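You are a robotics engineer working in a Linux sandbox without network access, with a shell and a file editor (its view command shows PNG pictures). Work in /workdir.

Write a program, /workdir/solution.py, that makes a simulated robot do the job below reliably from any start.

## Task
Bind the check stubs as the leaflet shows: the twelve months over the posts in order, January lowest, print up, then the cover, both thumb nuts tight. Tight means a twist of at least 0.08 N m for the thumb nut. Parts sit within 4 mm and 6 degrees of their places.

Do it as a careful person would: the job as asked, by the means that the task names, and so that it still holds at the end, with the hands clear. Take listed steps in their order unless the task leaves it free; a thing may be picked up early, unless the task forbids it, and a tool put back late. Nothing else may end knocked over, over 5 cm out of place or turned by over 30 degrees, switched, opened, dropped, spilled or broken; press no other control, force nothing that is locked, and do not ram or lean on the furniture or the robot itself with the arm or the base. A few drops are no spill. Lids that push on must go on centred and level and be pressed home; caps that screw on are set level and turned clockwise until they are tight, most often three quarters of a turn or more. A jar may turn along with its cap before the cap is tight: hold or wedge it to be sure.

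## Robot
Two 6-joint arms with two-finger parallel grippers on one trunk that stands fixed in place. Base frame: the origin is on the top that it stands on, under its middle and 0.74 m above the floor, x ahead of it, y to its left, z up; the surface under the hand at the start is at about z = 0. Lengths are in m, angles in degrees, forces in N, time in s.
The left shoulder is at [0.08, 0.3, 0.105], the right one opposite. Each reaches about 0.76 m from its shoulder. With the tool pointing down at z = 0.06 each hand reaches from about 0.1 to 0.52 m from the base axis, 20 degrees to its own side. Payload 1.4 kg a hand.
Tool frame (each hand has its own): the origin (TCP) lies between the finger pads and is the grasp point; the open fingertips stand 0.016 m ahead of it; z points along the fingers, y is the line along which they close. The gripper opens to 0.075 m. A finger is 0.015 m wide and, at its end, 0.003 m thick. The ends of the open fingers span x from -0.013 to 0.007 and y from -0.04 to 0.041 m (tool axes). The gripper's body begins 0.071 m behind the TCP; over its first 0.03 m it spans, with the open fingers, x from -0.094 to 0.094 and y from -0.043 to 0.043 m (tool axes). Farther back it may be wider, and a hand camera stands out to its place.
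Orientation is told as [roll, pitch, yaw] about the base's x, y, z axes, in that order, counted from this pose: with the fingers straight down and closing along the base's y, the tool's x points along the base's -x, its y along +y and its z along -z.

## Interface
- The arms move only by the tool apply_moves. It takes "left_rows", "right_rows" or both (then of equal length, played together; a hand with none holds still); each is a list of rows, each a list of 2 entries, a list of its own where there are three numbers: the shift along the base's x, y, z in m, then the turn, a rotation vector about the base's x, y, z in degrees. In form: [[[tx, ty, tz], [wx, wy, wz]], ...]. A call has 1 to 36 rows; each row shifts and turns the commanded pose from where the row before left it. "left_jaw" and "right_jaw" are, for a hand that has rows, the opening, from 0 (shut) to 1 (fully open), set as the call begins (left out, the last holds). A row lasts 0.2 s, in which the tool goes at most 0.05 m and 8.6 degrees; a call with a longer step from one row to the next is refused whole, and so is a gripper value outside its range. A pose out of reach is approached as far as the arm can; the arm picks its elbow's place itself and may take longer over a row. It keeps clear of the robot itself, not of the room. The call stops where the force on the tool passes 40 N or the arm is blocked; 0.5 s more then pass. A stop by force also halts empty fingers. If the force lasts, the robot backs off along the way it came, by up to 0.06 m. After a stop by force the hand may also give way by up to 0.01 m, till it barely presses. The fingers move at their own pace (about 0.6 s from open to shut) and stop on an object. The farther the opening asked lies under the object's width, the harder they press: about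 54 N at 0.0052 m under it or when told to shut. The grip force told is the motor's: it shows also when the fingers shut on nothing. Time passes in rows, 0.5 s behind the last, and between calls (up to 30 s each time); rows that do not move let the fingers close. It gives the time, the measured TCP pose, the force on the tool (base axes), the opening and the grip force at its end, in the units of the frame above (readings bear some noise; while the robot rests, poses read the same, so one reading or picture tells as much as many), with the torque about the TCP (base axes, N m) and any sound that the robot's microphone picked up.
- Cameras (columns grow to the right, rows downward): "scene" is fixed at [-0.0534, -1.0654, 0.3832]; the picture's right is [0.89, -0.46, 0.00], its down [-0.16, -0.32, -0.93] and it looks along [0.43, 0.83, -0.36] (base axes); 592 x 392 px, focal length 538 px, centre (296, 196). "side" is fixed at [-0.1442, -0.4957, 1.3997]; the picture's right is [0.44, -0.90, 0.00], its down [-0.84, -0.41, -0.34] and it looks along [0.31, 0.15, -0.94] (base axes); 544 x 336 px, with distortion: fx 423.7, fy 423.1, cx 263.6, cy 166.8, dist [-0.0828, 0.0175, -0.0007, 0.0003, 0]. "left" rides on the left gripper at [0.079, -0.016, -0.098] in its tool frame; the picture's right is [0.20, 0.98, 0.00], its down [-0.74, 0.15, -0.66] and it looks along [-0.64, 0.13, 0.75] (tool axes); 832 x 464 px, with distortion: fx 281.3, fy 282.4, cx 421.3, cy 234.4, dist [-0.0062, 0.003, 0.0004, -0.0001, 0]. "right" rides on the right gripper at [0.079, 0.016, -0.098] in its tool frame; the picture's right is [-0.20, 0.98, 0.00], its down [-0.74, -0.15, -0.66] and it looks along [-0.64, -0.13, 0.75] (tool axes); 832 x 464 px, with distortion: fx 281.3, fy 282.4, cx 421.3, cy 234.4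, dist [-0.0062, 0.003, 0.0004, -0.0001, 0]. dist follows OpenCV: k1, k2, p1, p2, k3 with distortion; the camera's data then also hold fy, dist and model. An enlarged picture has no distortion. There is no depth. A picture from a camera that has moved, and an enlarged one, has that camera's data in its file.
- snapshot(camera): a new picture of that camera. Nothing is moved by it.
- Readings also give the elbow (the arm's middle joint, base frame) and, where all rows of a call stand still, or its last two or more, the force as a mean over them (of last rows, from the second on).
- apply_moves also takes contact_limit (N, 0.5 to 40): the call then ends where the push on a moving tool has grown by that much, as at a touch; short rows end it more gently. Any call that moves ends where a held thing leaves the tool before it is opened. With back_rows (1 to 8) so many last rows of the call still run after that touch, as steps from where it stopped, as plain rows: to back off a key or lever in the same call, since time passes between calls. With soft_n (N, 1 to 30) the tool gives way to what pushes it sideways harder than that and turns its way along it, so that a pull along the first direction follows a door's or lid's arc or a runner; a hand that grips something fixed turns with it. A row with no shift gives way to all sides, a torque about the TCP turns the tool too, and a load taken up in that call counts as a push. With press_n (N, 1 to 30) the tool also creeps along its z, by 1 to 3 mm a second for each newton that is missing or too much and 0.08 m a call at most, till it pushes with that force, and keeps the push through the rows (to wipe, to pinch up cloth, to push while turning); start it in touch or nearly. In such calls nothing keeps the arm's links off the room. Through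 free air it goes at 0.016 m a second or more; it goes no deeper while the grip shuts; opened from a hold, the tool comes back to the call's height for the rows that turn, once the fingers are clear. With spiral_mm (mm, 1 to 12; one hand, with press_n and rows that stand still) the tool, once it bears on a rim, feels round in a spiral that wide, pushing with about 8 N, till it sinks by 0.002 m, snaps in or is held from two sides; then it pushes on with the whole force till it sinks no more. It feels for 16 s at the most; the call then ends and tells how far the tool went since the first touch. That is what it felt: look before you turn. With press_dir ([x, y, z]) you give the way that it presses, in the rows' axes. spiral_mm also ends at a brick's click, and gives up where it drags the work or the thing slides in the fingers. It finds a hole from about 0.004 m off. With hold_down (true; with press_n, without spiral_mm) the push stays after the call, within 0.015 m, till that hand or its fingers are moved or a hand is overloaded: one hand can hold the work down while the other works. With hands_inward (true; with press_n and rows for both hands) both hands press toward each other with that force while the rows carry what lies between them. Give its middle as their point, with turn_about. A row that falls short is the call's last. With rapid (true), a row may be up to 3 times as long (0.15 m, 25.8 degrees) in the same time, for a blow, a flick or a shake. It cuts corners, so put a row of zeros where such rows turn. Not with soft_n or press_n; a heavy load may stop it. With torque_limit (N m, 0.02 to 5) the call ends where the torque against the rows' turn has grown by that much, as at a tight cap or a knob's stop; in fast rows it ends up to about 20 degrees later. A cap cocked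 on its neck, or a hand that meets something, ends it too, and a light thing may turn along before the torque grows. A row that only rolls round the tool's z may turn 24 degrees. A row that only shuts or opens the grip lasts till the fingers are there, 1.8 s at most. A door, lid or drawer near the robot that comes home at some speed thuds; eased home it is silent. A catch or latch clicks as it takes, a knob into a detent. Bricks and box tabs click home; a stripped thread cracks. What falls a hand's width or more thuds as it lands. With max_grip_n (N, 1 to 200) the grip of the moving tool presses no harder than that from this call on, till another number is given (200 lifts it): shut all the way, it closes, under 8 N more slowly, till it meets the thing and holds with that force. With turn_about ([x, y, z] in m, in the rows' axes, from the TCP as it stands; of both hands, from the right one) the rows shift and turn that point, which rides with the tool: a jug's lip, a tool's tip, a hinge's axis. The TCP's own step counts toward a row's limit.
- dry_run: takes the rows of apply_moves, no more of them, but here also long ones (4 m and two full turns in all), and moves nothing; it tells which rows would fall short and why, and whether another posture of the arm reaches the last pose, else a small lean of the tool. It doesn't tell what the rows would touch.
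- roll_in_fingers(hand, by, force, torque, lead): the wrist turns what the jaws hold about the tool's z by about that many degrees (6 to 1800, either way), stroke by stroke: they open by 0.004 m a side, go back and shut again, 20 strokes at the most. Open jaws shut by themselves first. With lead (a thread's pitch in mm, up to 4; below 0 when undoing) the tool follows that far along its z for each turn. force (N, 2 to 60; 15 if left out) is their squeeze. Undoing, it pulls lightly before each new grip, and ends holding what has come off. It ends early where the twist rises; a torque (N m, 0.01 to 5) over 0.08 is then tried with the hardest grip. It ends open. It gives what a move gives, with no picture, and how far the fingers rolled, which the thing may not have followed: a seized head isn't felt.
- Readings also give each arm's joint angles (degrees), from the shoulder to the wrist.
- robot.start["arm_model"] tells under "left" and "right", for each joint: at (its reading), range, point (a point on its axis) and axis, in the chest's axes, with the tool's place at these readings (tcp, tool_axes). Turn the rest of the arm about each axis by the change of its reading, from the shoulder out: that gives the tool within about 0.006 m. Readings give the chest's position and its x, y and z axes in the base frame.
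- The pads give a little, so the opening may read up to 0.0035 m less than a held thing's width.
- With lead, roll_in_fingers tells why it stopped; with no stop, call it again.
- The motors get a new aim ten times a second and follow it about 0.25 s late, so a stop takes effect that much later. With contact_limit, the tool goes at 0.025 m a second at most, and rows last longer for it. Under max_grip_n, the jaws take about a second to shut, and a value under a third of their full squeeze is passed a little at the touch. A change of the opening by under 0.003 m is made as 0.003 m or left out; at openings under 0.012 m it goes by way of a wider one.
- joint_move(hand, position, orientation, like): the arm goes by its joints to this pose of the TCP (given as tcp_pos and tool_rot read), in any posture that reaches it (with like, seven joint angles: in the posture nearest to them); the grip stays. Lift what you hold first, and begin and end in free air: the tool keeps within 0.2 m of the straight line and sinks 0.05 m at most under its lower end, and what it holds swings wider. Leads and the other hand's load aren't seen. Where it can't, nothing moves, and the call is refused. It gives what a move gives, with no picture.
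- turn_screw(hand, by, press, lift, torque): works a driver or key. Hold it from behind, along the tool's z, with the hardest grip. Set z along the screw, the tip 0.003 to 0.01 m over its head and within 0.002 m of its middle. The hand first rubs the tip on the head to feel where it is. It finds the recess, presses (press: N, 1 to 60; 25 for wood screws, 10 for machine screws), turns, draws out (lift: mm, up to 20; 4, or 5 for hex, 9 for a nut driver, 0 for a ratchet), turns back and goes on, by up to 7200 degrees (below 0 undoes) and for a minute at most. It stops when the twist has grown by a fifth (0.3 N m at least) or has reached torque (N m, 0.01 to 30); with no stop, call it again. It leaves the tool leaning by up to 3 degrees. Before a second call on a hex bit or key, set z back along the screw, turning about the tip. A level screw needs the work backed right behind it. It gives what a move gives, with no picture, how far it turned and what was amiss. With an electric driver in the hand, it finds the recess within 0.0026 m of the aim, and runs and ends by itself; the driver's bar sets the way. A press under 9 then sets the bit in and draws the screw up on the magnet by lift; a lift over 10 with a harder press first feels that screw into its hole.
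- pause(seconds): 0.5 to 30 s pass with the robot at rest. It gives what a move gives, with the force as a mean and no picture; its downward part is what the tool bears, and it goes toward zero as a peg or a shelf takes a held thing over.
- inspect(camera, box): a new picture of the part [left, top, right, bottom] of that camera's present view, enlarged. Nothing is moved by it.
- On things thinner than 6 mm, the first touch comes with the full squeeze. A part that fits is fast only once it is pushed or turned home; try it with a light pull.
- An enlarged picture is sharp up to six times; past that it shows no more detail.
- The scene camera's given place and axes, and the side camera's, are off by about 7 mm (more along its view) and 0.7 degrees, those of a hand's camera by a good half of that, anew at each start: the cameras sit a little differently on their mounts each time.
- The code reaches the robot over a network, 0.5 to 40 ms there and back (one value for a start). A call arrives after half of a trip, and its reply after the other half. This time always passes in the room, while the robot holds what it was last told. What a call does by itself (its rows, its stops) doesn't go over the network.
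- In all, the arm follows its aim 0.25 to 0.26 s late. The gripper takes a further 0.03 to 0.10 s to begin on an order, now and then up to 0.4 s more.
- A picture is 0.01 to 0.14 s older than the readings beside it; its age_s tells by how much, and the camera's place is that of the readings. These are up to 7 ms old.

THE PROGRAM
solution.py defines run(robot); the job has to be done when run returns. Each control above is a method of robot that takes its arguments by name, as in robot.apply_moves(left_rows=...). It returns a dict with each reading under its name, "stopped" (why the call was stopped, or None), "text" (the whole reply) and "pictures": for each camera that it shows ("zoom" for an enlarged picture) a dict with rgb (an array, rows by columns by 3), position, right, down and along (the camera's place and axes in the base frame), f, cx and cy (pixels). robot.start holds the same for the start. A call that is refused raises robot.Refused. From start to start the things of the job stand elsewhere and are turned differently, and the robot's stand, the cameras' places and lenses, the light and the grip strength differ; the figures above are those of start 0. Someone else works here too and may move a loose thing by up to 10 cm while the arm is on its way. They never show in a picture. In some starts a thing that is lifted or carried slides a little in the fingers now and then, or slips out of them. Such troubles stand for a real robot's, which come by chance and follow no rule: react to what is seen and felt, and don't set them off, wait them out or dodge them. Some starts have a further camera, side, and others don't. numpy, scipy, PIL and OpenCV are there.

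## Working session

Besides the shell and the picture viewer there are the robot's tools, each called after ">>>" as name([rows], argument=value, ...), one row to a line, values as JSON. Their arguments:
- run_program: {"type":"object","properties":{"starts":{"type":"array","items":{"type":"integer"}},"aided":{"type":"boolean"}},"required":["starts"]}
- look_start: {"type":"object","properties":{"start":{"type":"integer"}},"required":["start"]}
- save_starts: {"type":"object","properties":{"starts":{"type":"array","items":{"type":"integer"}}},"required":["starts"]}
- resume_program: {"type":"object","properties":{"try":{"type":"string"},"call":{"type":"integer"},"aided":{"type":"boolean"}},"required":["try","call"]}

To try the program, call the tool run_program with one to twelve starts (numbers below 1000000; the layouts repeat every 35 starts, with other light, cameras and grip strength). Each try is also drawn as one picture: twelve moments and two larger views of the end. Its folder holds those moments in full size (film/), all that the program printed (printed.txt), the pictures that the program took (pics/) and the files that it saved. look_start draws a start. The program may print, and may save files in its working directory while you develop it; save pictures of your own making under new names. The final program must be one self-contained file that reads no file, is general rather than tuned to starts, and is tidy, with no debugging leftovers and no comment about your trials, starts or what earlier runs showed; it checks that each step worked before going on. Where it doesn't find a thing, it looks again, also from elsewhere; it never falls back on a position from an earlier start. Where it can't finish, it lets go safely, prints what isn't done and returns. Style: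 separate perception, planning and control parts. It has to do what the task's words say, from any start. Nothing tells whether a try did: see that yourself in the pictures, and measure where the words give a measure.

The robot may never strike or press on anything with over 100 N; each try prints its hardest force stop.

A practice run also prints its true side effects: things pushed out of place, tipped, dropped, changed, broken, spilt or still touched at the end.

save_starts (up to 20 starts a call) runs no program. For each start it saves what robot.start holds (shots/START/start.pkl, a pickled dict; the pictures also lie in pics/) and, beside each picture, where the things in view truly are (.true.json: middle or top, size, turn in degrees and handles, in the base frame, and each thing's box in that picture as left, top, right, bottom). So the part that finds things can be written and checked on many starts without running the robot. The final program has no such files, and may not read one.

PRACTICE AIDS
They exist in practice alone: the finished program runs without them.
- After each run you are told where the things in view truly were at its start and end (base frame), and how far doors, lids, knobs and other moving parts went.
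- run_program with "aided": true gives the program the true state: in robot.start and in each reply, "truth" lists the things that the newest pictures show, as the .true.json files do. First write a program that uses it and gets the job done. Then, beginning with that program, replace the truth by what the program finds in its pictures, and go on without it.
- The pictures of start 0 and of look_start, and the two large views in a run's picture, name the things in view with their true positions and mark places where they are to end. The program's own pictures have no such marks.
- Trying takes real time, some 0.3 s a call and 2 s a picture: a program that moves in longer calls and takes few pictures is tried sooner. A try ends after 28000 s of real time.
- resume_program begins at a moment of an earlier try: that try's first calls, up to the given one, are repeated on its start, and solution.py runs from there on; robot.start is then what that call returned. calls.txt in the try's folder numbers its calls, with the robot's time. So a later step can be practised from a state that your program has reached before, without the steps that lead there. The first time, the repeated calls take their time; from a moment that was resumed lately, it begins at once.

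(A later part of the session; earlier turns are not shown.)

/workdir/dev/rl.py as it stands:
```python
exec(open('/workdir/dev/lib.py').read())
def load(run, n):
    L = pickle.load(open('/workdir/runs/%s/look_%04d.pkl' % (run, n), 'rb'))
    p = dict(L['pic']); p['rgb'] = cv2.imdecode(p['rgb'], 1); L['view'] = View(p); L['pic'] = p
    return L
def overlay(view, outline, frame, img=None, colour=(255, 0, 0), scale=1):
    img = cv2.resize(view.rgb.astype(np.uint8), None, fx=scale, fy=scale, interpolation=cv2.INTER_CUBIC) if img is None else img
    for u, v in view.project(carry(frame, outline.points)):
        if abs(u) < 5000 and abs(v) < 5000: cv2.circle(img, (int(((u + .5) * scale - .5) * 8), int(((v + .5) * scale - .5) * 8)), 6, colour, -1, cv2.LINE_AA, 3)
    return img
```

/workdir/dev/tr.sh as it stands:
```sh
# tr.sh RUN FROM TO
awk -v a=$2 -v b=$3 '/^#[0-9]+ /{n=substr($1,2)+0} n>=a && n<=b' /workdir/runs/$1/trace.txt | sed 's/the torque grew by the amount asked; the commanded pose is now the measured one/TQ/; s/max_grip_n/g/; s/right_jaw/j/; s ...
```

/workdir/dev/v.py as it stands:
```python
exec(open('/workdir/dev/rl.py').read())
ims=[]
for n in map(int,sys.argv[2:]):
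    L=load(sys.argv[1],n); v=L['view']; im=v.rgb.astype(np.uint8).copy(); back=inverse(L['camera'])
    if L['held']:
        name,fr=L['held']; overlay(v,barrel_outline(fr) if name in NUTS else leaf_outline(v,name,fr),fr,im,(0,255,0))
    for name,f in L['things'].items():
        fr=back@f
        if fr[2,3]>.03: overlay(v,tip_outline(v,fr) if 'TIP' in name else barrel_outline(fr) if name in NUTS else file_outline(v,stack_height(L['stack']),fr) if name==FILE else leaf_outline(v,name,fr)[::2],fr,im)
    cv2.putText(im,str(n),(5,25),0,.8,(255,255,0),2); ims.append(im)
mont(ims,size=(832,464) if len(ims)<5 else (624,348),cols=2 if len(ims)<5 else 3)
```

>>> run_program(starts=[150,155,157,159,160,165,154,169,148,151,141,167], aided=true)

```text
start 150: the program ran to its end; ended at 363 s after 218 calls; force stops 0; side effects: none; picture: runs/022_start150/film.png
truly, at the start (base frame, m): stub file middle [0.31, -0.096, 0.081], turned -90.0 degrees; january stub pad middle [0.338, -0.379, 0.011], turned -88.0 degrees; february stub pad middle [0.209, -0.221, 0.011], turned -2.0 degrees; march stub pad middle [0.434, -0.244, 0.011], turned -90.0 degrees; april stub pad middle [0.342, 0.051, 0.011], turned -86.0 degrees; may stub pad middle [0.032, 0.119, 0.005], turned -126.0 degrees; june stub pad middle [0.441, 0.087, 0.011], turned 175.0 degrees; july stub pad middle [0.174, -0.385, 0.01], turned 168.0 degrees; august stub pad middle [0.433, -0.38, 0.011], turned -90.0 degrees; september stub pad middle [0.339, -0.243, 0.011], turned -86.0 degrees; october stub pad middle [0.225, 0.035, 0.011], turned -22.0 degrees; november stub pad middle [0.438, 0.186, 0.011], turned -88.0 degrees; december stub pad middle [0.343, 0.187, 0.011], turned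 -93.0 degrees; stub file cover middle [0.417, -0.078, 0.01], turned -70.0 degrees; thumb nut middle [0.199, -0.049, 0.013], turned 159.0 degrees; thumb nut middle [0.234, -0.152, 0.013], turned 151.0 degrees
truly, at the end (base frame, m): stub file middle [0.31, -0.096, 0.081], turned -90.0 degrees; january stub pad middle [0.31, -0.097, 0.023], turned -90.0 degrees; february stub pad middle [0.311, -0.096, 0.033], turned -90.0 degrees; march stub pad middle [0.31, -0.095, 0.043], turned -91.0 degrees; april stub pad middle [0.31, -0.095, 0.053], turned -91.0 degrees; may stub pad middle [0.032, 0.119, 0.005], turned -126.0 degrees; june stub pad middle [0.441, 0.087, 0.011], turned 175.0 degrees; july stub pad middle [0.174, -0.385, 0.009], turned 168.0 degrees; august stub pad middle [0.433, -0.38, 0.011], turned -90.0 degrees; september stub pad middle [0.339, -0.243, 0.011], turned -86.0 degrees; october stub pad middle [0.225, 0.035, 0.011], turned -22.0 degrees; november stub pad middle [0.438, 0.186, 0.011], turned -88.0 degrees; december stub pad middle [0.343, 0.187, 0.011], turned -93.0 degrees; stub file cover middle [0.417, -0.078, 0.01], turned -70.0 degrees; thumb nut middle [0.199, -0.049, 0.013], turned 159.0 degrees; thumb nut middle [0.234, -0.152, 0.013], turned 151.0 degrees
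call 157 SETBACK the fingers did not get down beside MAY
call 166 SETBACK the fingers did not get down beside MAY
call 169 SETBACK the arm was stopped on its way
call 179 SETBACK the fingers did not get down beside MAY
call 182 SETBACK the arm was stopped on its way
call 192 SETBACK the fingers did not get down beside MAY
call 201 SETBACK the fingers did not get down beside MAY
call 204 SETBACK the arm was stopped on its way
call 214 SETBACK the fingers did not get down beside MAY
call 217 SETBACK the arm was stopped on its way
GAVE UP the arm was stopped on its way ['MAY', 'JUNE', 'JULY', 'AUGUST', 'SEPTEMBER', 'OCTOBER', 'NOVEMBER', 'DECEMBER', 'COVER', 'FIRST NUT', 'SECOND NUT']
calls 218 real 498 s stack 4

start 155: the program ran to its end; ended at 2408 s after 1428 calls; force stops 0; side effects: none; picture: runs/022_start155/film.png
truly, at the start (base frame, m): stub file middle [0.283, 0.18, 0.081], turned 176.0 degrees; january stub pad middle [0.3, -0.078, 0.011], turned -88.0 degrees; february stub pad middle [0.183, 0.065, 0.011], turned -134.0 degrees; march stub pad middle [0.395, 0.058, 0.011], turned -90.0 degrees; april stub pad middle [0.3, 0.352, 0.011], turned -86.0 degrees; may stub pad middle [0.045, 0.444, 0.005], turned -159.0 degrees; june stub pad middle [0.441, 0.343, 0.011], turned -50.0 degrees; july stub pad middle [0.177, -0.057, 0.011], turned -165.0 degrees; august stub pad middle [0.395, -0.078, 0.011], turned -90.0 degrees; september stub pad middle [0.3, 0.058, 0.011], turned -86.0 degrees; october stub pad middle [0.206, 0.424, 0.011], turned -101.0 degrees; november stub pad middle [0.395, 0.488, 0.011], turned -88.0 degrees; december stub pad middle [0.287, 0.514, 0.011], turned 91.0 degrees; stub file cover middle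 [0.395, 0.205, 0.01], turned -92.0 degrees; thumb nut middle [0.22, 0.289, 0.013], turned -165.0 degrees; thumb nut middle [0.091, 0.062, 0.007], turned -178.0 degrees
truly, at the end (base frame, m): stub file middle [0.412, 0.074, 0.038], turned -148.0 degrees; january stub pad middle [0.382, 0.122, 0.042], turned -148.0 degrees; february stub pad middle [0.388, 0.114, 0.041], turned -148.0 degrees; march stub pad middle [0.392, 0.105, 0.04], turned -148.0 degrees; april stub pad middle [0.398, 0.097, 0.039], turned -148.0 degrees; may stub pad middle [0.404, 0.089, 0.038], turned -148.0 degrees; june stub pad middle [0.408, 0.08, 0.038], turned -148.0 degrees; july stub pad middle [0.414, 0.072, 0.037], turned -148.0 degrees; august stub pad middle [0.418, 0.063, 0.036], turned -148.0 degrees; september stub pad middle [0.424, 0.054, 0.035], turned -148.0 degrees; october stub pad middle [0.429, 0.046, 0.034], turned -148.0 degrees; november stub pad middle [0.435, 0.038, 0.033], turned -148.0 degrees; december stub pad middle [0.441, 0.029, 0.032], turned -148.0 degrees; stub file cover middle [0.444, 0.02, 0.033], turned -148.0 degrees; thumb nut middle [0.479, 0.031, 0.017], turned 11.0 degrees; signing cloth middle [0.359, -0.253, 0.017], its own corners [[0.252, -0.198, 0.007], [0.314, -0.264, 0.001], [0.446, -0.294, 0.007], [0.455, -0.158, 0.003]], 29% lying open
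call 488 SETBACK DECEMBER is not in the fingers
call 556 SETBACK FIRST NUT is not in the fingers
call 814 SETBACK SECOND NUT is not where it was
call 858 SETBACK SECOND NUT is not where it was
call 862 SETBACK SECOND NUT is not where it was
call 943 SETBACK SECOND NUT is not in the fingers
call 1024 SETBACK SECOND NUT is not in the fingers
call 1104 SETBACK SECOND NUT is not in the fingers
call 1187 SETBACK SECOND NUT is not in the fingers
call 1272 SETBACK SECOND NUT cannot be set on its post as it is held
call 1279 SETBACK no grip found for SECOND NUT
call 1427 SETBACK SECOND NUT was not found
GAVE UP SECOND NUT was not found ['SECOND NUT']
calls 1428 real 3909 s stack 13

start 157: the program ran to its end; ended at 1246 s after 887 calls; force stops 0; side effects: none; picture: runs/022_start157/film.png
truly, at the start (base frame, m): stub file middle [0.274, 0.205, 0.081], turned -93.0 degrees; january stub pad middle [0.3, -0.078, 0.011], turned -88.0 degrees; february stub pad middle [0.027, 0.128, 0.005], turned -19.0 degrees; march stub pad middle [0.395, 0.058, 0.011], turned -90.0 degrees; april stub pad middle [0.3, 0.352, 0.011], turned -86.0 degrees; may stub pad middle [0.192, 0.519, 0.011], turned -40.0 degrees; june stub pad middle [0.453, 0.356, 0.01], turned -26.0 degrees; july stub pad middle [0.124, -0.076, 0.009], turned -23.0 degrees; august stub pad middle [0.395, -0.078, 0.011], turned -90.0 degrees; september stub pad middle [0.3, 0.058, 0.011], turned -86.0 degrees; october stub pad middle [0.193, 0.327, 0.011], turned -13.0 degrees; november stub pad middle [0.395, 0.488, 0.011], turned -88.0 degrees; december stub pad middle [0.3, 0.488, 0.011], turned -93.0 degrees; stub file cover middle [0.395, 0.205, 0.01], turned -92.0 degrees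; thumb nut middle [0.144, 0.262, 0.007], turned -39.0 degrees; thumb nut middle [0.186, 0.207, 0.013], turned 155.0 degrees
truly, at the end (base frame, m): stub file middle [0.274, 0.205, 0.081], turned -93.0 degrees; january stub pad middle [0.274, 0.205, 0.023], turned -93.0 degrees; february stub pad middle [0.274, 0.205, 0.033], turned -94.0 degrees; march stub pad middle [0.275, 0.205, 0.043], turned -93.0 degrees; april stub pad middle [0.275, 0.204, 0.053], turned -93.0 degrees; may stub pad middle [0.274, 0.204, 0.063], turned -93.0 degrees; june stub pad middle [0.275, 0.206, 0.072], turned -94.0 degrees; july stub pad middle [0.275, 0.204, 0.082], turned -93.0 degrees; august stub pad middle [0.274, 0.205, 0.092], turned -94.0 degrees; september stub pad middle [0.274, 0.204, 0.102], turned -93.0 degrees; october stub pad middle [0.274, 0.204, 0.112], turned -94.0 degrees; november stub pad middle [0.274, 0.206, 0.122], turned -94.0 degrees; december stub pad middle [0.273, 0.205, 0.132], turned -93.0 degrees; stub file cover middle [0.273, 0.204, 0.141], turned -93.0 degrees; thumb nut middle [0.29, 0.239, 0.154], turned 119.0 degrees; thumb nut middle [0.286, 0.169, 0.154], turned -91.0 degrees
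call 56 SETBACK the fingers did not get down beside FIRST NUT
call 173 SETBACK APRIL is not where it was
call 422 SETBACK the file is not where it was
call 531 SETBACK FIRST NUT is not in the fingers
calls 887 real 2611 s stack 13

start 159: the program ran to its end; ended at 1295 s after 954 calls; force stops 0; side effects: none; picture: runs/022_start159/film.png
truly, at the start (base frame, m): stub file middle [0.32, -0.145, 0.081], turned -90.0 degrees; january stub pad middle [0.35, -0.428, 0.011], turned -88.0 degrees; february stub pad middle [0.255, -0.292, 0.011], turned -93.0 degrees; march stub pad middle [0.445, -0.292, 0.011], turned -90.0 degrees; april stub pad middle [0.35, 0.002, 0.011], turned -86.0 degrees; may stub pad middle [0.262, 0.057, 0.011], turned -90.0 degrees; june stub pad middle [0.469, 0.045, 0.011], turned -1.0 degrees; july stub pad middle [0.173, -0.406, 0.009], turned 159.0 degrees; august stub pad middle [0.445, -0.428, 0.011], turned -90.0 degrees; september stub pad middle [0.35, -0.292, 0.011], turned -86.0 degrees; october stub pad middle [0.099, 0.031, 0.005], turned 96.0 degrees; november stub pad middle [0.456, 0.145, 0.011], turned 98.0 degrees; december stub pad middle [0.35, 0.138, 0.011], turned -93.0 degrees; stub file cover middle [0.436, -0.135, 0.01], turned -7.0 degrees; thumb nut middle [0.147, -0.276, 0.007], turned -1.0 degrees; thumb nut middle [0.283, -0.053, 0.013], turned 92.0 degrees
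truly, at the end (base frame, m): stub file middle [0.321, -0.146, 0.081], turned -91.0 degrees; january stub pad middle [0.32, -0.145, 0.023], turned -91.0 degrees; february stub pad middle [0.321, -0.145, 0.033], turned -91.0 degrees; march stub pad middle [0.321, -0.146, 0.043], turned -91.0 degrees; april stub pad middle [0.321, -0.146, 0.053], turned -91.0 degrees; may stub pad middle [0.321, -0.146, 0.063], turned -91.0 degrees; june stub pad middle [0.321, -0.147, 0.072], turned -91.0 degrees; july stub pad middle [0.321, -0.146, 0.082], turned -91.0 degrees; august stub pad middle [0.32, -0.146, 0.092], turned -91.0 degrees; september stub pad middle [0.321, -0.145, 0.102], turned -91.0 degrees; october stub pad middle [0.32, -0.146, 0.112], turned -91.0 degrees; november stub pad middle [0.32, -0.145, 0.122], turned -90.0 degrees; december stub pad middle [0.32, -0.145, 0.132], turned -91.0 degrees; stub file cover middle [0.32, -0.146, 0.141], turned -91.0 degrees; thumb nut middle [0.335, -0.181, 0.154], turned 93.0 degrees; thumb nut middle [0.335, -0.111, 0.154], turned 164.0 degrees
call 221 SETBACK JULY is not where it was
call 335 SETBACK the file is not where it was
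calls 954 real 3311 s stack 13

start 160: the program ran to its end; ended at 1168 s after 812 calls; force stops 0; side effects: none; picture: runs/022_start160/film.png
truly, at the start (base frame, m): stub file middle [0.27, -0.095, 0.081], turned -90.0 degrees; january stub pad middle [0.3, -0.378, 0.011], turned -88.0 degrees; february stub pad middle [0.205, -0.242, 0.011], turned -93.0 degrees; march stub pad middle [0.395, -0.242, 0.011], turned -90.0 degrees; april stub pad middle [0.28, 0.044, 0.011], turned -95.0 degrees; may stub pad middle [0.192, 0.177, 0.011], turned 12.0 degrees; june stub pad middle [0.437, 0.046, 0.011], turned 124.0 degrees; july stub pad middle [0.183, -0.391, 0.011], turned -174.0 degrees; august stub pad middle [0.411, -0.371, 0.011], turned 102.0 degrees; september stub pad middle [0.3, -0.242, 0.011], turned -86.0 degrees; october stub pad middle [0.147, 0.061, 0.01], turned 83.0 degrees; november stub pad middle [0.395, 0.188, 0.011], turned -88.0 degrees; december stub pad middle [0.3, 0.188, 0.011], turned -93.0 degrees; stub file cover middle [0.395, -0.095, 0.01], turned -92.0 degrees; thumb nut middle [0.147, -0.02, 0.01], turned -87.0 degrees; thumb nut middle [0.01, -0.183, 0.007], turned -117.0 degrees
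truly, at the end (base frame, m): stub file middle [0.271, -0.095, 0.081], turned -90.0 degrees; january stub pad middle [0.271, -0.095, 0.023], turned -90.0 degrees; february stub pad middle [0.27, -0.095, 0.033], turned -90.0 degrees; march stub pad middle [0.27, -0.095, 0.043], turned -90.0 degrees; april stub pad middle [0.272, -0.094, 0.053], turned -90.0 degrees; may stub pad middle [0.271, -0.095, 0.063], turned -90.0 degrees; june stub pad middle [0.27, -0.095, 0.072], turned -90.0 degrees; july stub pad middle [0.271, -0.094, 0.082], turned -90.0 degrees; august stub pad middle [0.271, -0.094, 0.092], turned -90.0 degrees; september stub pad middle [0.27, -0.095, 0.102], turned -90.0 degrees; october stub pad middle [0.271, -0.095, 0.112], turned -90.0 degrees; november stub pad middle [0.271, -0.094, 0.122], turned -91.0 degrees; december stub pad middle [0.272, -0.094, 0.132], turned -90.0 degrees; stub file cover middle [0.271, -0.095, 0.141], turned -90.0 degrees; thumb nut middle [0.285, -0.13, 0.154], turned -27.0 degrees; thumb nut middle [0.285, -0.06, 0.154], turned -44.0 degrees
call 412 SETBACK COVER has moved
call 454 SETBACK the fingers did not get down beside FIRST NUT
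call 467 SETBACK the fingers did not get down beside FIRST NUT
call 480 SETBACK the fingers did not get down beside FIRST NUT
calls 812 real 2598 s stack 13

start 165: the program ran to its end; ended at 1124 s after 808 calls; force stops 0; side effects: none; picture: runs/022_start165/film.png
truly, at the start (base frame, m): stub file middle [0.32, -0.095, 0.081], turned -90.0 degrees; january stub pad middle [0.35, -0.378, 0.011], turned -88.0 degrees; february stub pad middle [0.178, -0.194, 0.009], turned -133.0 degrees; march stub pad middle [0.473, -0.25, 0.011], turned -93.0 degrees; april stub pad middle [0.35, 0.052, 0.011], turned -86.0 degrees; may stub pad middle [0.239, 0.182, 0.011], turned -141.0 degrees; june stub pad middle [0.458, 0.032, 0.011], turned 37.0 degrees; july stub pad middle [0.196, -0.367, 0.01], turned 128.0 degrees; august stub pad middle [0.445, -0.378, 0.011], turned -90.0 degrees; september stub pad middle [0.35, -0.242, 0.011], turned -86.0 degrees; october stub pad middle [0.211, 0.041, 0.011], turned -90.0 degrees; november stub pad middle [0.459, 0.206, 0.011], turned -6.0 degrees; december stub pad middle [0.35, 0.188, 0.011], turned -93.0 degrees; stub file cover middle [0.445, -0.095, 0.01], turned -92.0 degrees; thumb nut middle [0.079, -0.166, 0.007], turned -131.0 degrees; thumb nut middle [0.257, -0.137, 0.013], turned 176.0 degrees
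truly, at the end (base frame, m): stub file middle [0.32, -0.095, 0.081], turned -90.0 degrees; january stub pad middle [0.321, -0.095, 0.023], turned -90.0 degrees; february stub pad middle [0.32, -0.095, 0.033], turned -90.0 degrees; march stub pad middle [0.32, -0.096, 0.043], turned -90.0 degrees; april stub pad middle [0.321, -0.095, 0.053], turned -90.0 degrees; may stub pad middle [0.321, -0.096, 0.063], turned -90.0 degrees; june stub pad middle [0.321, -0.095, 0.072], turned -90.0 degrees; july stub pad middle [0.321, -0.096, 0.082], turned -90.0 degrees; august stub pad middle [0.321, -0.095, 0.092], turned -90.0 degrees; september stub pad middle [0.321, -0.094, 0.102], turned -91.0 degrees; october stub pad middle [0.321, -0.095, 0.112], turned -90.0 degrees; november stub pad middle [0.321, -0.095, 0.122], turned -90.0 degrees; december stub pad middle [0.321, -0.096, 0.132], turned -91.0 degrees; stub file cover middle [0.32, -0.096, 0.141], turned -90.0 degrees; thumb nut middle [0.335, -0.06, 0.154], turned -31.0 degrees; thumb nut middle [0.334, -0.13, 0.154], turned -81.0 degrees
call 255 SETBACK AUGUST is not in the fingers
calls 808 real 2487 s stack 13

start 154: the program ran to its end; ended at 1163 s after 807 calls; force stops 0; side effects: none; picture: runs/022_start154/film.png
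truly, at the start (base frame, m): stub file middle [0.32, -0.045, 0.081], turned -90.0 degrees; january stub pad middle [0.35, -0.328, 0.011], turned -88.0 degrees; february stub pad middle [0.255, -0.192, 0.011], turned -93.0 degrees; march stub pad middle [0.445, -0.192, 0.011], turned -90.0 degrees; april stub pad middle [0.35, 0.102, 0.011], turned -86.0 degrees; may stub pad middle [0.066, 0.142, 0.005], turned 96.0 degrees; june stub pad middle [0.473, 0.091, 0.011], turned -104.0 degrees; july stub pad middle [0.202, -0.324, 0.011], turned -92.0 degrees; august stub pad middle [0.445, -0.328, 0.011], turned -90.0 degrees; september stub pad middle [0.35, -0.192, 0.011], turned -86.0 degrees; october stub pad middle [0.233, 0.096, 0.011], turned -135.0 degrees; november stub pad middle [0.471, 0.226, 0.011], turned 165.0 degrees; december stub pad middle [0.35, 0.238, 0.011], turned -93.0 degrees; stub file cover middle [0.445, -0.045, 0.01], turned -92.0 degrees; thumb nut middle [0.145, -0.206, 0.007], turned -156.0 degrees; thumb nut middle [0.217, -0.052, 0.013], turned -175.0 degrees
truly, at the end (base frame, m): stub file middle [0.321, -0.045, 0.081], turned -90.0 degrees; january stub pad middle [0.32, -0.044, 0.023], turned -90.0 degrees; february stub pad middle [0.321, -0.044, 0.033], turned -90.0 degrees; march stub pad middle [0.32, -0.044, 0.043], turned -90.0 degrees; april stub pad middle [0.32, -0.044, 0.053], turned -90.0 degrees; may stub pad middle [0.321, -0.045, 0.063], turned -90.0 degrees; june stub pad middle [0.32, -0.045, 0.072], turned -90.0 degrees; july stub pad middle [0.321, -0.045, 0.082], turned -90.0 degrees; august stub pad middle [0.32, -0.045, 0.092], turned -91.0 degrees; september stub pad middle [0.32, -0.045, 0.102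], turned -90.0 degrees; october stub pad middle [0.321, -0.045, 0.112], turned -90.0 degrees; november stub pad middle [0.32, -0.045, 0.122], turned -90.0 degrees; december stub pad middle [0.32, -0.046, 0.132], turned -90.0 degrees; stub file cover middle [0.32, -0.045, 0.141], turned -90.0 degrees; thumb nut middle [0.335, -0.08, 0.154], turned -43.0 degrees; thumb nut middle [0.335, -0.01, 0.154], turned -60.0 degrees
call 233 SETBACK the fingers did not get down beside JULY
call 242 SETBACK the fingers did not get down beside JULY
call 419 SETBACK DECEMBER is not where it was
calls 807 real 2806 s stack 13

start 169: the program ran to its end; ended at 2537 s after 1389 calls; force stops 0; side effects: none; picture: runs/022_start169/film.png
truly, at the start (base frame, m): stub file middle [0.32, -0.045, 0.081], turned -90.0 degrees; january stub pad middle [0.35, -0.328, 0.011], turned -88.0 degrees; february stub pad middle [0.116, -0.151, 0.005], turned -118.0 degrees; march stub pad middle [0.445, -0.192, 0.011], turned -90.0 degrees; april stub pad middle [0.35, 0.102, 0.011], turned -86.0 degrees; may stub pad middle [0.075, 0.152, 0.005], turned 19.0 degrees; june stub pad middle [0.496, 0.063, 0.011], turned 15.0 degrees; july stub pad middle [0.183, -0.336, 0.009], turned -160.0 degrees; august stub pad middle [0.445, -0.328, 0.011], turned -90.0 degrees; september stub pad middle [0.35, -0.192, 0.011], turned -86.0 degrees; october stub pad middle [0.255, 0.102, 0.011], turned -92.0 degrees; november stub pad middle [0.472, 0.225, 0.011], turned 164.0 degrees; december stub pad middle [0.348, 0.267, 0.011], turned 71.0 degrees; stub file cover middle [0.445, -0.045, 0.01], turned -92.0 degrees; thumb nut middle [0.246, -0.052, 0.013], turned 73.0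 degrees; thumb nut middle [0.197, -0.022, 0.01], turned 75.0 degrees
truly, at the end (base frame, m): stub file middle [0.296, 0.008, 0.081], turned -73.0 degrees; january stub pad middle [0.296, 0.009, 0.023], turned -73.0 degrees; february stub pad middle [0.295, 0.008, 0.033], turned -73.0 degrees; march stub pad middle [0.296, 0.008, 0.043], turned -72.0 degrees; april stub pad middle [0.296, 0.008, 0.053], turned -72.0 degrees; may stub pad middle [0.296, 0.008, 0.063], turned -72.0 degrees; june stub pad middle [0.296, 0.008, 0.072], turned -72.0 degrees; july stub pad middle [0.296, 0.008, 0.082], turned -73.0 degrees; august stub pad middle [0.296, 0.008, 0.092], turned -73.0 degrees; september stub pad middle [0.297, 0.009, 0.102], turned -73.0 degrees; october stub pad middle [0.296, 0.009, 0.112], turned -74.0 degrees; november stub pad middle [0.297, 0.007, 0.122], turned -73.0 degrees; december stub pad middle [0.297, 0.007, 0.132], turned -73.0 degrees; stub file cover middle [0.297, 0.007, 0.141], turned -72.0 degrees; thumb nut middle [0.299, 0.045, 0.158], turned 101.0 degrees; thumb nut middle [0.196, -0.022, 0.01], turned 74.0 degrees
call 165 SETBACK the fingers did not get down beside MAY
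call 186 SETBACK MAY has moved
call 189 SETBACK MAY has moved
call 218 SETBACK no grip found for JUNE
call 220 SETBACK no grip found for JUNE
call 372 SETBACK OCTOBER is not in the fingers
call 581 SETBACK the file is not where it was
call 582 SETBACK FIRST NUT is not in the fingers
call 669 SETBACK FIRST NUT cannot be set on its post as it is held
call 670 SETBACK FIRST NUT is not in the fingers
call 751 SETBACK FIRST NUT is not in the fingers
call 829 SETBACK FIRST NUT is not in the fingers
call 909 SETBACK FIRST NUT is not in the fingers
call 1073 SETBACK FIRST NUT is not in the fingers
call 1243 SETBACK FIRST NUT is not in the fingers
call 1388 SETBACK FIRST NUT was not found
GAVE UP FIRST NUT was not found ['FIRST NUT', 'SECOND NUT']
calls 1389 real 3364 s stack 13

start 148: the program ran to its end; ended at 1283 s after 889 calls; force stops 0; side effects: none; picture: runs/022_start148/film.png
truly, at the start (base frame, m): stub file middle [0.32, -0.045, 0.081], turned -90.0 degrees; january stub pad middle [0.35, -0.328, 0.011], turned -88.0 degrees; february stub pad middle [0.197, -0.224, 0.01], turned -166.0 degrees; march stub pad middle [0.445, -0.192, 0.011], turned -90.0 degrees; april stub pad middle [0.321, 0.097, 0.011], turned -20.0 degrees; may stub pad middle [0.199, 0.235, 0.01], turned -1.0 degrees; june stub pad middle [0.445, 0.102, 0.011], turned -88.0 degrees; july stub pad middle [0.19, -0.341, 0.009], turned -79.0 degrees; august stub pad middle [0.445, -0.328, 0.011], turned -90.0 degrees; september stub pad middle [0.35, -0.192, 0.011], turned -86.0 degrees; october stub pad middle [0.186, 0.132, 0.009], turned 180.0 degrees; november stub pad middle [0.465, 0.219, 0.011], turned -149.0 degrees; december stub pad middle [0.35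, 0.238, 0.011], turned -93.0 degrees; stub file cover middle [0.449, -0.009, 0.01], turned 2.0 degrees; thumb nut middle [0.251, -0.086, 0.013], turned 161.0 degrees; thumb nut middle [0.135, -0.142, 0.007], turned 88.0 degrees
truly, at the end (base frame, m): stub file middle [0.304, -0.062, 0.081], turned -73.0 degrees; january stub pad middle [0.304, -0.062, 0.023], turned -73.0 degrees; february stub pad middle [0.304, -0.062, 0.033], turned -73.0 degrees; march stub pad middle [0.304, -0.062, 0.043], turned -72.0 degrees; april stub pad middle [0.304, -0.062, 0.053], turned -73.0 degrees; may stub pad middle [0.304, -0.062, 0.063], turned -73.0 degrees; june stub pad middle [0.304, -0.061, 0.072], turned -72.0 degrees; july stub pad middle [0.304, -0.061, 0.082], turned -73.0 degrees; august stub pad middle [0.304, -0.062, 0.092], turned -73.0 degrees; september stub pad middle [0.304, -0.061, 0.102], turned -72.0 degrees; october stub pad middle [0.304, -0.062, 0.112], turned -73.0 degrees; november stub pad middle [0.304, -0.062, 0.122], turned -73.0 degrees; december stub pad middle [0.303, -0.062, 0.132], turned -72.0 degrees; stub file cover middle [0.304, -0.062, 0.141], turned -72.0 degrees; thumb nut middle [0.328, -0.091, 0.154], turned 140.0 degrees; thumb nut middle [0.307, -0.024, 0.154], turned -160.0 degrees
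call 108 SETBACK the file is not where it was
calls 889 real 2805 s stack 13

start 151: the program ran to its end; ended at 1059 s after 767 calls; force stops 0; side effects: none; picture: runs/022_start151/film.png
truly, at the start (base frame, m): stub file middle [0.32, 0.155, 0.081], turned -90.0 degrees; january stub pad middle [0.33, -0.136, 0.011], turned -116.0 degrees; february stub pad middle [0.128, -0.002, 0.005], turned 10.0 degrees; march stub pad middle [0.445, 0.008, 0.011], turned -90.0 degrees; april stub pad middle [0.35, 0.302, 0.011], turned -86.0 degrees; may stub pad middle [0.083, 0.45, 0.005], turned 17.0 degrees; june stub pad middle [0.484, 0.329, 0.011], turned 9.0 degrees; july stub pad middle [0.189, -0.123, 0.01], turned -126.0 degrees; august stub pad middle [0.445, -0.128, 0.011], turned -90.0 degrees; september stub pad middle [0.35, 0.008, 0.011], turned -86.0 degrees; october stub pad middle [0.255, 0.302, 0.011], turned -92.0 degrees; november stub pad middle [0.445, 0.438, 0.011], turned -88.0 degrees; december stub pad middle [0.346, 0.472, 0.011], turned -61.0 degrees; stub file cover middle [0.43, 0.153, 0.01], turned 8.0 degrees; thumb nut middle [0.218, 0.21, 0.013], turned 121.0 degrees; thumb nut middle [0.166, 0.148, 0.007], turned 35.0 degrees
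truly, at the end (base frame, m): stub file middle [0.32, 0.154, 0.081], turned -90.0 degrees; january stub pad middle [0.32, 0.154, 0.023], turned -91.0 degrees; february stub pad middle [0.32, 0.154, 0.033], turned -90.0 degrees; march stub pad middle [0.32, 0.154, 0.043], turned -90.0 degrees; april stub pad middle [0.32, 0.155, 0.053], turned -90.0 degrees; may stub pad middle [0.32, 0.155, 0.063], turned -90.0 degrees; june stub pad middle [0.32, 0.155, 0.072], turned -90.0 degrees; july stub pad middle [0.32, 0.155, 0.082], turned -90.0 degrees; august stub pad middle [0.32, 0.154, 0.092], turned -90.0 degrees; september stub pad middle [0.32, 0.155, 0.102], turned -90.0 degrees; october stub pad middle [0.32, 0.154, 0.112], turned -90.0 degrees; november stub pad middle [0.32, 0.155, 0.122], turned -91.0 degrees; december stub pad middle [0.32, 0.154, 0.132], turned -89.0 degrees; stub file cover middle [0.319, 0.154, 0.141], turned -90.0 degrees; thumb nut middle [0.334, 0.189, 0.154], turned -134.0 degrees; thumb nut middle [0.334, 0.119, 0.154], turned 76.0 degrees
call 141 SETBACK APRIL is not where it was
call 181 SETBACK MAY is not in the fingers
calls 767 real 2358 s stack 13

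start 141: the program ran to its end; ended at 1114 s after 817 calls; force stops 0; side effects: none; picture: runs/022_start141/film.png
truly, at the start (base frame, m): stub file middle [0.32, -0.045, 0.081], turned -90.0 degrees; january stub pad middle [0.35, -0.328, 0.011], turned -88.0 degrees; february stub pad middle [0.159, -0.189, 0.008], turned 132.0 degrees; march stub pad middle [0.445, -0.192, 0.011], turned -90.0 degrees; april stub pad middle [0.35, 0.102, 0.011], turned -86.0 degrees; may stub pad middle [0.255, 0.238, 0.011], turned -92.0 degrees; june stub pad middle [0.446, 0.071, 0.011], turned -1.0 degrees; july stub pad middle [0.229, -0.299, 0.011], turned -175.0 degrees; august stub pad middle [0.445, -0.328, 0.011], turned -90.0 degrees; september stub pad middle [0.35, -0.192, 0.011], turned -86.0 degrees; october stub pad middle [0.255, 0.102, 0.011], turned -92.0 degrees; november stub pad middle [0.464, 0.245, 0.011], turned -143.0 degrees; december stub pad middle [0.352, 0.26, 0.011], turned -74.0 degrees; stub file cover middle [0.398, -0.037, 0.01], turned -92.0 degrees; thumb nut middle [0.199, -0.004, 0.01], turned 95.0 degrees; thumb nut middle [0.194, -0.11, 0.007], turned -1.0 degrees
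truly, at the end (base frame, m): stub file middle [0.321, -0.045, 0.081], turned -90.0 degrees; january stub pad middle [0.32, -0.045, 0.023], turned -90.0 degrees; february stub pad middle [0.321, -0.046, 0.033], turned -90.0 degrees; march stub pad middle [0.321, -0.046, 0.043], turned -90.0 degrees; april stub pad middle [0.321, -0.044, 0.053], turned -90.0 degrees; may stub pad middle [0.321, -0.045, 0.063], turned -90.0 degrees; june stub pad middle [0.321, -0.045, 0.072], turned -91.0 degrees; july stub pad middle [0.321, -0.045, 0.082], turned -90.0 degrees; august stub pad middle [0.321, -0.044, 0.092], turned -90.0 degrees; september stub pad middle [0.321, -0.044, 0.102], turned -90.0 degrees; october stub pad middle [0.321, -0.045, 0.112], turned -90.0 degrees; november stub pad middle [0.321, -0.046, 0.122], turned -90.0 degrees; december stub pad middle [0.321, -0.045, 0.132], turned -90.0 degrees; stub file cover middle [0.321, -0.045, 0.141], turned -90.0 degrees; thumb nut middle [0.334, -0.08, 0.154], turned 34.0 degrees; thumb nut middle [0.335, -0.01, 0.154], turned 107.0 degrees
calls 817 real 2563 s stack 13

start 167: the program ran to its end; ended at 1312 s after 949 calls; force stops 2, the hardest at 56 N; side effects: none; picture: runs/022_start167/film.png
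truly, at the start (base frame, m): stub file middle [0.332, -0.033, 0.081], turned -86.0 degrees; january stub pad middle [0.35, -0.328, 0.011], turned -88.0 degrees; february stub pad middle [0.239, -0.212, 0.011], turned -162.0 degrees; march stub pad middle [0.445, -0.192, 0.011], turned -90.0 degrees; april stub pad middle [0.35, 0.102, 0.011], turned -86.0 degrees; may stub pad middle [0.239, 0.233, 0.011], turned -3.0 degrees; june stub pad middle [0.445, 0.102, 0.011], turned -88.0 degrees; july stub pad middle [0.213, -0.337, 0.011], turned -161.0 degrees; august stub pad middle [0.462, -0.321, 0.011], turned -110.0 degrees; september stub pad middle [0.35, -0.192, 0.011], turned -86.0 degrees; october stub pad middle [0.227, 0.111, 0.011], turned -52.0 degrees; november stub pad middle [0.432, 0.268, 0.011], turned 101.0 degrees; december stub pad middle [0.35, 0.238, 0.011], turned -93.0 degrees; stub file cover middle [0.445, -0.045, 0.01], turned -92.0 degrees; thumb nut middle [0.108, -0.14, 0.007], turned 73.0 degrees; thumb nut middle [0.218, -0.071, 0.013], turned -166.0 degrees
truly, at the end (base frame, m): stub file middle [0.334, -0.034, 0.081], turned -86.0 degrees; january stub pad middle [0.333, -0.034, 0.023], turned -86.0 degrees; february stub pad middle [0.334, -0.034, 0.033], turned -86.0 degrees; march stub pad middle [0.333, -0.034, 0.043], turned -87.0 degrees; april stub pad middle [0.333, -0.033, 0.053], turned -87.0 degrees; may stub pad middle [0.334, -0.033, 0.063], turned -87.0 degrees; june stub pad middle [0.333, -0.034, 0.072], turned -87.0 degrees; july stub pad middle [0.334, -0.034, 0.082], turned -86.0 degrees; august stub pad middle [0.333, -0.034, 0.092], turned -87.0 degrees; september stub pad middle [0.334, -0.034, 0.102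], turned -87.0 degrees; october stub pad middle [0.334, -0.034, 0.112], turned -87.0 degrees; november stub pad middle [0.334, -0.034, 0.122], turned -87.0 degrees; december stub pad middle [0.334, -0.034, 0.132], turned -85.0 degrees; stub file cover middle [0.334, -0.034, 0.141], turned -86.0 degrees; thumb nut middle [0.345, 0.002, 0.154], turned 171.0 degrees; thumb nut middle [0.35, -0.068, 0.154], turned -89.0 degrees
call 423 SETBACK the fingers did not get down beside COVER
call 427 SETBACK COVER is not where it was
call 530 SETBACK cannot see how FIRST NUT lies in the fingers
calls 949 real 3096 s stack 13
```

```bash
cd /workdir; grep -n "SETBACK\|MOVE\|pressed\|stroke\|screwing" runs/022_start155/trace.txt | awk -F: '$1>780' | cut -c1-170 | head -40; echo; bash dev/tr.sh 022_start155 806 814 200
```

```text
793:SETBACK DECEMBER is not in the fingers
800:MOVE DECEMBER 1.17 left [-0.17  0.   -0.98] [ 2.08 -0.    9.81] 0.065 False
848:MOVE COVER 0.997 left [-0.26  0.   -0.97] [-24.89  -0.    11.97] 0.067 False
895:MOVE FIRST NUT 0.579 left [ 0.26  0.   -0.97] [-3.11  0.    7.97] 0.0322 False
911:SETBACK FIRST NUT is not in the fingers
933:MOVE FIRST NUT 4.9 right [ 0.   -0.77 -0.64] [-0.    9.19  1.21] 0.0322 [ 0.29 -0.07  0.02]
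966:MOVE FIRST NUT 0.649 left [ 0.33 -0.09 -0.94] [-3.96  1.06  7.98] 0.0322 False
1023:pressed {} [1.74 0.73 6.87] 0.474
1028:stroke left [-0.3  -0.17 -0.94] 120 0.316
1060:screwing 2 119 0 6 176
1081:screwing 5 120 0 5.03 176
1102:screwing 8 120 0 3.91 176
1127:screwing 11 120 0 3.23 176
1149:screwing 14 120 0 2.59 176
1179:screwing 18 17.4 2 1.91 176
1182:MOVE SECOND NUT 0.623 left [ 0.   -0.26 -0.97] [-0.    3.11  7.97] 0.0322 False
1236:pressed {} [0.2  0.04 7.1 ] 0.437
1241:stroke left [-0.22 -0.13 -0.97] 120 0.467
1278:SETBACK SECOND NUT is not where it was
1280:stroke left [-0.22 -0.13 -0.97] 120 0.506
1310:screwing 2 120 0 5.66 176
1336:SETBACK SECOND NUT is not where it was
1338:stroke left [-0.3  -0.17 -0.94] 120 0.382
1347:SETBACK SECOND NUT is not where it was
1480:MOVE SECOND NUT 0.706 left [ 0.24 -0.24 -0.94] [-2.9   2.9   7.98] 0.0322 False
1499:SETBACK SECOND NUT is not in the fingers
1633:MOVE SECOND NUT 0.946 left [ 0.42  0.   -0.91] [-5.07  0.    7.86] 0.0322 False
1651:SETBACK SECOND NUT is not in the fingers
1783:MOVE SECOND NUT 1.22 left [ 0.13 -0.48 -0.87] [-1.55  5.8   7.61] 0.0322 False
1802:SETBACK SECOND NUT is not in the fingers
1935:MOVE SECOND NUT 1.55 left [ 0.33 -0.09 -0.94] [-3.96  1.06  7.98] 0.0322 False
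1956:SETBACK SECOND NUT is not in the fingers
2090:MOVE SECOND NUT 1.83 right [-0.    0.57 -0.82] [ 0.   -6.88  7.22] 0.0322 False
2115:SETBACK SECOND NUT cannot be set on its post as it is held
2129:SETBACK no grip found for SECOND NUT
2421:SETBACK SECOND NUT was not found

#806 l apply 1 d [ 0.6 -0.3 -1.3] t 1097 [247.7 165.5 173.5] F [-0.2, 0.1, 0.6] T [-0.02, 0.02, -0.01] w 31.6 0.1 
#807 l apply 1 d [-0.5 0.4 1. ] t 1098 [248. 165.5 173.1] F [-0.4, 0.9, -1.2] T [-0.03, 0.0, -0.02] w 31.6 0 
#808 l apply 1 {'g': 45.0, 'j': 0.0} d [0. 0. 0.] t 1099 [247.1 167.1 173. ] F [1.6, -1.0, 0.3] T [0.05, 0.12, 0.0] w 18.1 41.6 
#809 l apply 19 {'torque_limit': 0.16} d [ 2.5 3.6 -0.1] t 1104 [248.3 171.6 172.7] F [-2.5, 1.4, 0.3] T [0.01, -0.16, -0.01] w 17.8 41 
#810 l apply 1 {'g': 200, 'j': 0.416} d [0. 0. 0.] t 1105 [249.7 170.1 173.2] F [-0.7, 0.3, 0.2] T [-0.02, 0.01, 0.01] w 30.8 0 
#811 l apply 18 d [-1.5 -2.3 0. ] t 1109 [248.8 165.9 172.5] F [-0.7, 0.2, -1.3] T [0.04, 0.0, 0.0] w 30.8 0 
#812 snapshot left
follow FILE False 0.81 119 [-1.87 -0.81 1.64 0.26 0.9 -0.33] 36.7
saw COV
#813 inspect left [339, 154, 525, 257]
follow SECOND NUT False 0.894 127 [-4.52 -0.15 -1.08 -0.29 0.41 -0. ] 41.9
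find nut 0.887 126 0.634 False
#814 l apply 3 d [ 0.1 0.2 22.1] t 1111 [248.9 167. 194.7] F [-1.3, 1.5, -0.7] T [0.01, -0.05, 0.0] w 30.8 0.1 
SETBACK SECOND NUT is not where it was
CHECKPOINT call 814 stack 13 real 2024 s
stroke left [-0.22 -0.13 -0.97] 120 0.506
```

```bash
cd /workdir; bash dev/tr.sh 022_start155 786 805 150 | grep -v "^saw\|'g': 200"; bash dev/tr.sh 022_start155 852 866 170 | grep -v "^saw"; cd dev; python3 v.py 022_start155 790 812 813 857 860 861 2>&1 | tail -1
```

```text
#787 l apply 15 d [ 1.1 -4.2 9. ] t 1066 [249.2 166.6 190.8] F [-0.1, -0.3, 0.7] T [0.0, -0.04, 0.05] w 31.1 0 
#788 snapshot left
follow FILE True 0.823 121 [ 0.13 -2.44 -0.79 -0.33 -0.47 0.1 ] 24
#789 inspect left [344, 134, 512, 228]
follow SECOND NUT True 0.908 129 [ 0.32 0.37 1.09 0.64 -0. -0. ] 0.955
#790 l apply 3 {'contact_limit': 14.0} d [ -2.2 0.8 -17.2] t 1068 [247.2 168.2 174.9] F [1.2, 0.4, 0.6] T [-0.03, 0.01, 0.01] w 31.1 0 
#791 l apply 1 d [-0.1 -1. -1.1] t 1069 [246. 167.9 173.9] F [-0.1, 0.1, 0.2] T [-0.01, 0.01, 0.0] w 31.1 0 
#792 l apply 1 d [ 1.1 -0.8 -0.1] t 1069 [246. 167.4 173.6] F [-0.3, 0.9, -1.7] T [-0.01, 0.02, -0.04] w 31.1 0 
#793 l apply 1 d [ 1.1 -0.3 0.2] t 1070 [247.5 167.1 173.7] F [-1.1, 0.7, -0.8] T [0.03, -0.05, 0.03] w 31.1 0 
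#794 l apply 1 {'g': 45.0, 'j': 0.0} d [0. 0. 0.] t 1071 [247.4 167.6 173.7] F [0.4, 0.0, -0.1] T [0.01, -0.02, 0.01] w 17.5 40.8 
#795 l apply 19 {'torque_limit': 0.16, 'press_n': 2, 'press_dir': [0.0, 0.0, -1.0]} d [ 1.5 5. -0.1] t 1076 [247.9 171.5 172.6] F [-1.4, 0.2, 5.4] T [
#797 l apply 18 d [ 0.5 -6.2 0.1] t 1081 [250.2 165.3 164.2] F [-1.2, 1.5, -1.0] T [-0.05, 0.0, -0.01] w 31.6 0.1 
#798 l apply 3 d [-2.6 1.1 10.3] t 1083 [247.5 166.4 173. ] F [1.0, 1.2, -0.3] T [-0.03, 0.06, -0.07] w 31.6 0 
#799 l apply 1 d [-0.3 -0.6 1.5] t 1083 [247.4 166.2 175.5] F [-0.6, 0.3, -0.5] T [0.02, -0.03, -0.02] w 31.6 0.1 
#800 l apply 1 d [-0.2 -0.4 -1. ] t 1084 [247.3 166.3 175.6] F [-0.6, 0.5, -1.1] T [0.01, 0.01, 0.03] w 31.6 0 
#801 l apply 1 {'g': 45.0, 'j': 0.0} d [0. 0. 0.] t 1085 [246.6 166.7 175.5] F [1.8, 0.2, 2.2] T [0.0, -0.08, -0.01] w 17.5 41.3 
#802 l apply 19 {'torque_limit': 0.16} d [ 2.8 4.2 -0.1] t 1090 [248. 171.7 175.2] F [-1.7, 0.5, 0.3] T [0.01, -0.17, 0.06] w 17.5 40.8 
#804 l apply 19 d [-3.2 -3.2 0. ] t 1095 [246.2 166.8 176.2] F [-0.8, 0.3, -1.4] T [-0.05, -0.01, -0.04] w 31.6 0.1 
#805 l apply 1 d [ 1. -1. -1.7] t 1096 [246.7 166.4 175.8] F [-0.6, 0.3, -0.8] T [0.01, -0.03, -0.03] w 31.6 0 
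#852 l apply 1 {'g': 45.0, 'j': 0.0} d [0. 0. 0.] t 1178 [246.9 167.1 171.5] F [-0.4, 0.4, -0.4] T [-0.01, -0.03, -0.01] w 17.8 40.8 
#853 l apply 19 {'torque_limit': 0.16} d [ 2.7 5.4 -0.1] t 1183 [247.6 171.4 171.5] F [-1.5, 0.4, 0.7] T [0.01, -0.04, 0.1] w 17.8 41.4 
#854 l apply 1 {'g': 200, 'j': 0.416} d [0. 0. 0.] t 1184 [247.9 171.8 171.5] F [-0.4, 0.1, -0.8] T [0.02, -0.04, 0.0] w 30.8 0.1 
#855 l apply 18 d [ 0.2 -6. 0. ] t 1188 [248.7 165.8 171.6] F [1.4, -2.6, 2.1] T [0.1, 0.04, -0.02] w 30.8 0 
#856 snapshot left
follow FILE False 0.789 116 [-2.21 0.35 0.41 0.63 0.6 -0.3 ] 35.4
#857 inspect left [341, 154, 525, 256]
follow SECOND NUT False 0.873 124 [ 4.52 -0.31 -0.5 -0.08 -0.68 0. ] 44.5
find nut 0.873 124 0.633 False
#858 l apply 3 d [ 0.1 0.2 22.1] t 1190 [248.1 166.9 193.3] F [-2.0, 1.5, -2.9] T [-0.03, -0.05, 0.05] w 30.8 0 
SETBACK SECOND NUT is not where it was
CHECKPOINT call 858 stack 13 real 2270 s
stroke left [-0.3 -0.17 -0.94] 120 0.382
#859 l apply 1 {'g': 200, 'j': 0.416} d [0. 0. 0.] t 1191 [248.6 166.5 193.7] F [-0.6, -0.4, -0.3] T [0.0, -0.03, 0.02] w 30.8 0 
#860 l apply 3 d [-1.2 0.6 -4.6] t 1192 [248.3 166.5 189. ] F [2.8, -1.5, 2.7] T [-0.07, 0.01, -0.05] w 30.8 0 
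#861 snapshot left
follow FILE True 0.824 103 [-0.01 -1.11 -0.67 0.04 -0.44 0.15] 6.37
#862 inspect left [336, 136, 504, 230]
follow SECOND NUT False 0.782 111 [-4.03 0.49 -0.64 0.38 0.63 0. ] 39.8
find nut 0.782 111 0.649 False
SETBACK SECOND NUT is not where it was
CHECKPOINT call 862 stack 13 real 2274 s
#863 l apply 10 d [ 74.9 -123.4 23. ] t 1196 [320.1 42.8 211.4] F [-1.5, -0.1, -0.5] T [0.03, -0.02, 0.01] w 30.8 0.1 
#864 snapshot left
follow FILE True 0.703 83 [-0.51 -1.97 -1.79 -0.34 0.14 0.02] 25.7
#865 l apply 11 d [123.1 195. -42.9] t 1201 [444.8 237.1 167.9] F [1.0, 1.7, 1.1] T [0.03, 0.05, -0.02] w 30.8 0.1 
#866 snapshot left
follow FILE True 1 58 [ 1.85 0.91 -2.03 0.14 0.29 -0.06] 26
FileNotFoundError: [Errno 2] No such file or directory: '/workdir/runs/022_start155/look_0790.pkl'
```

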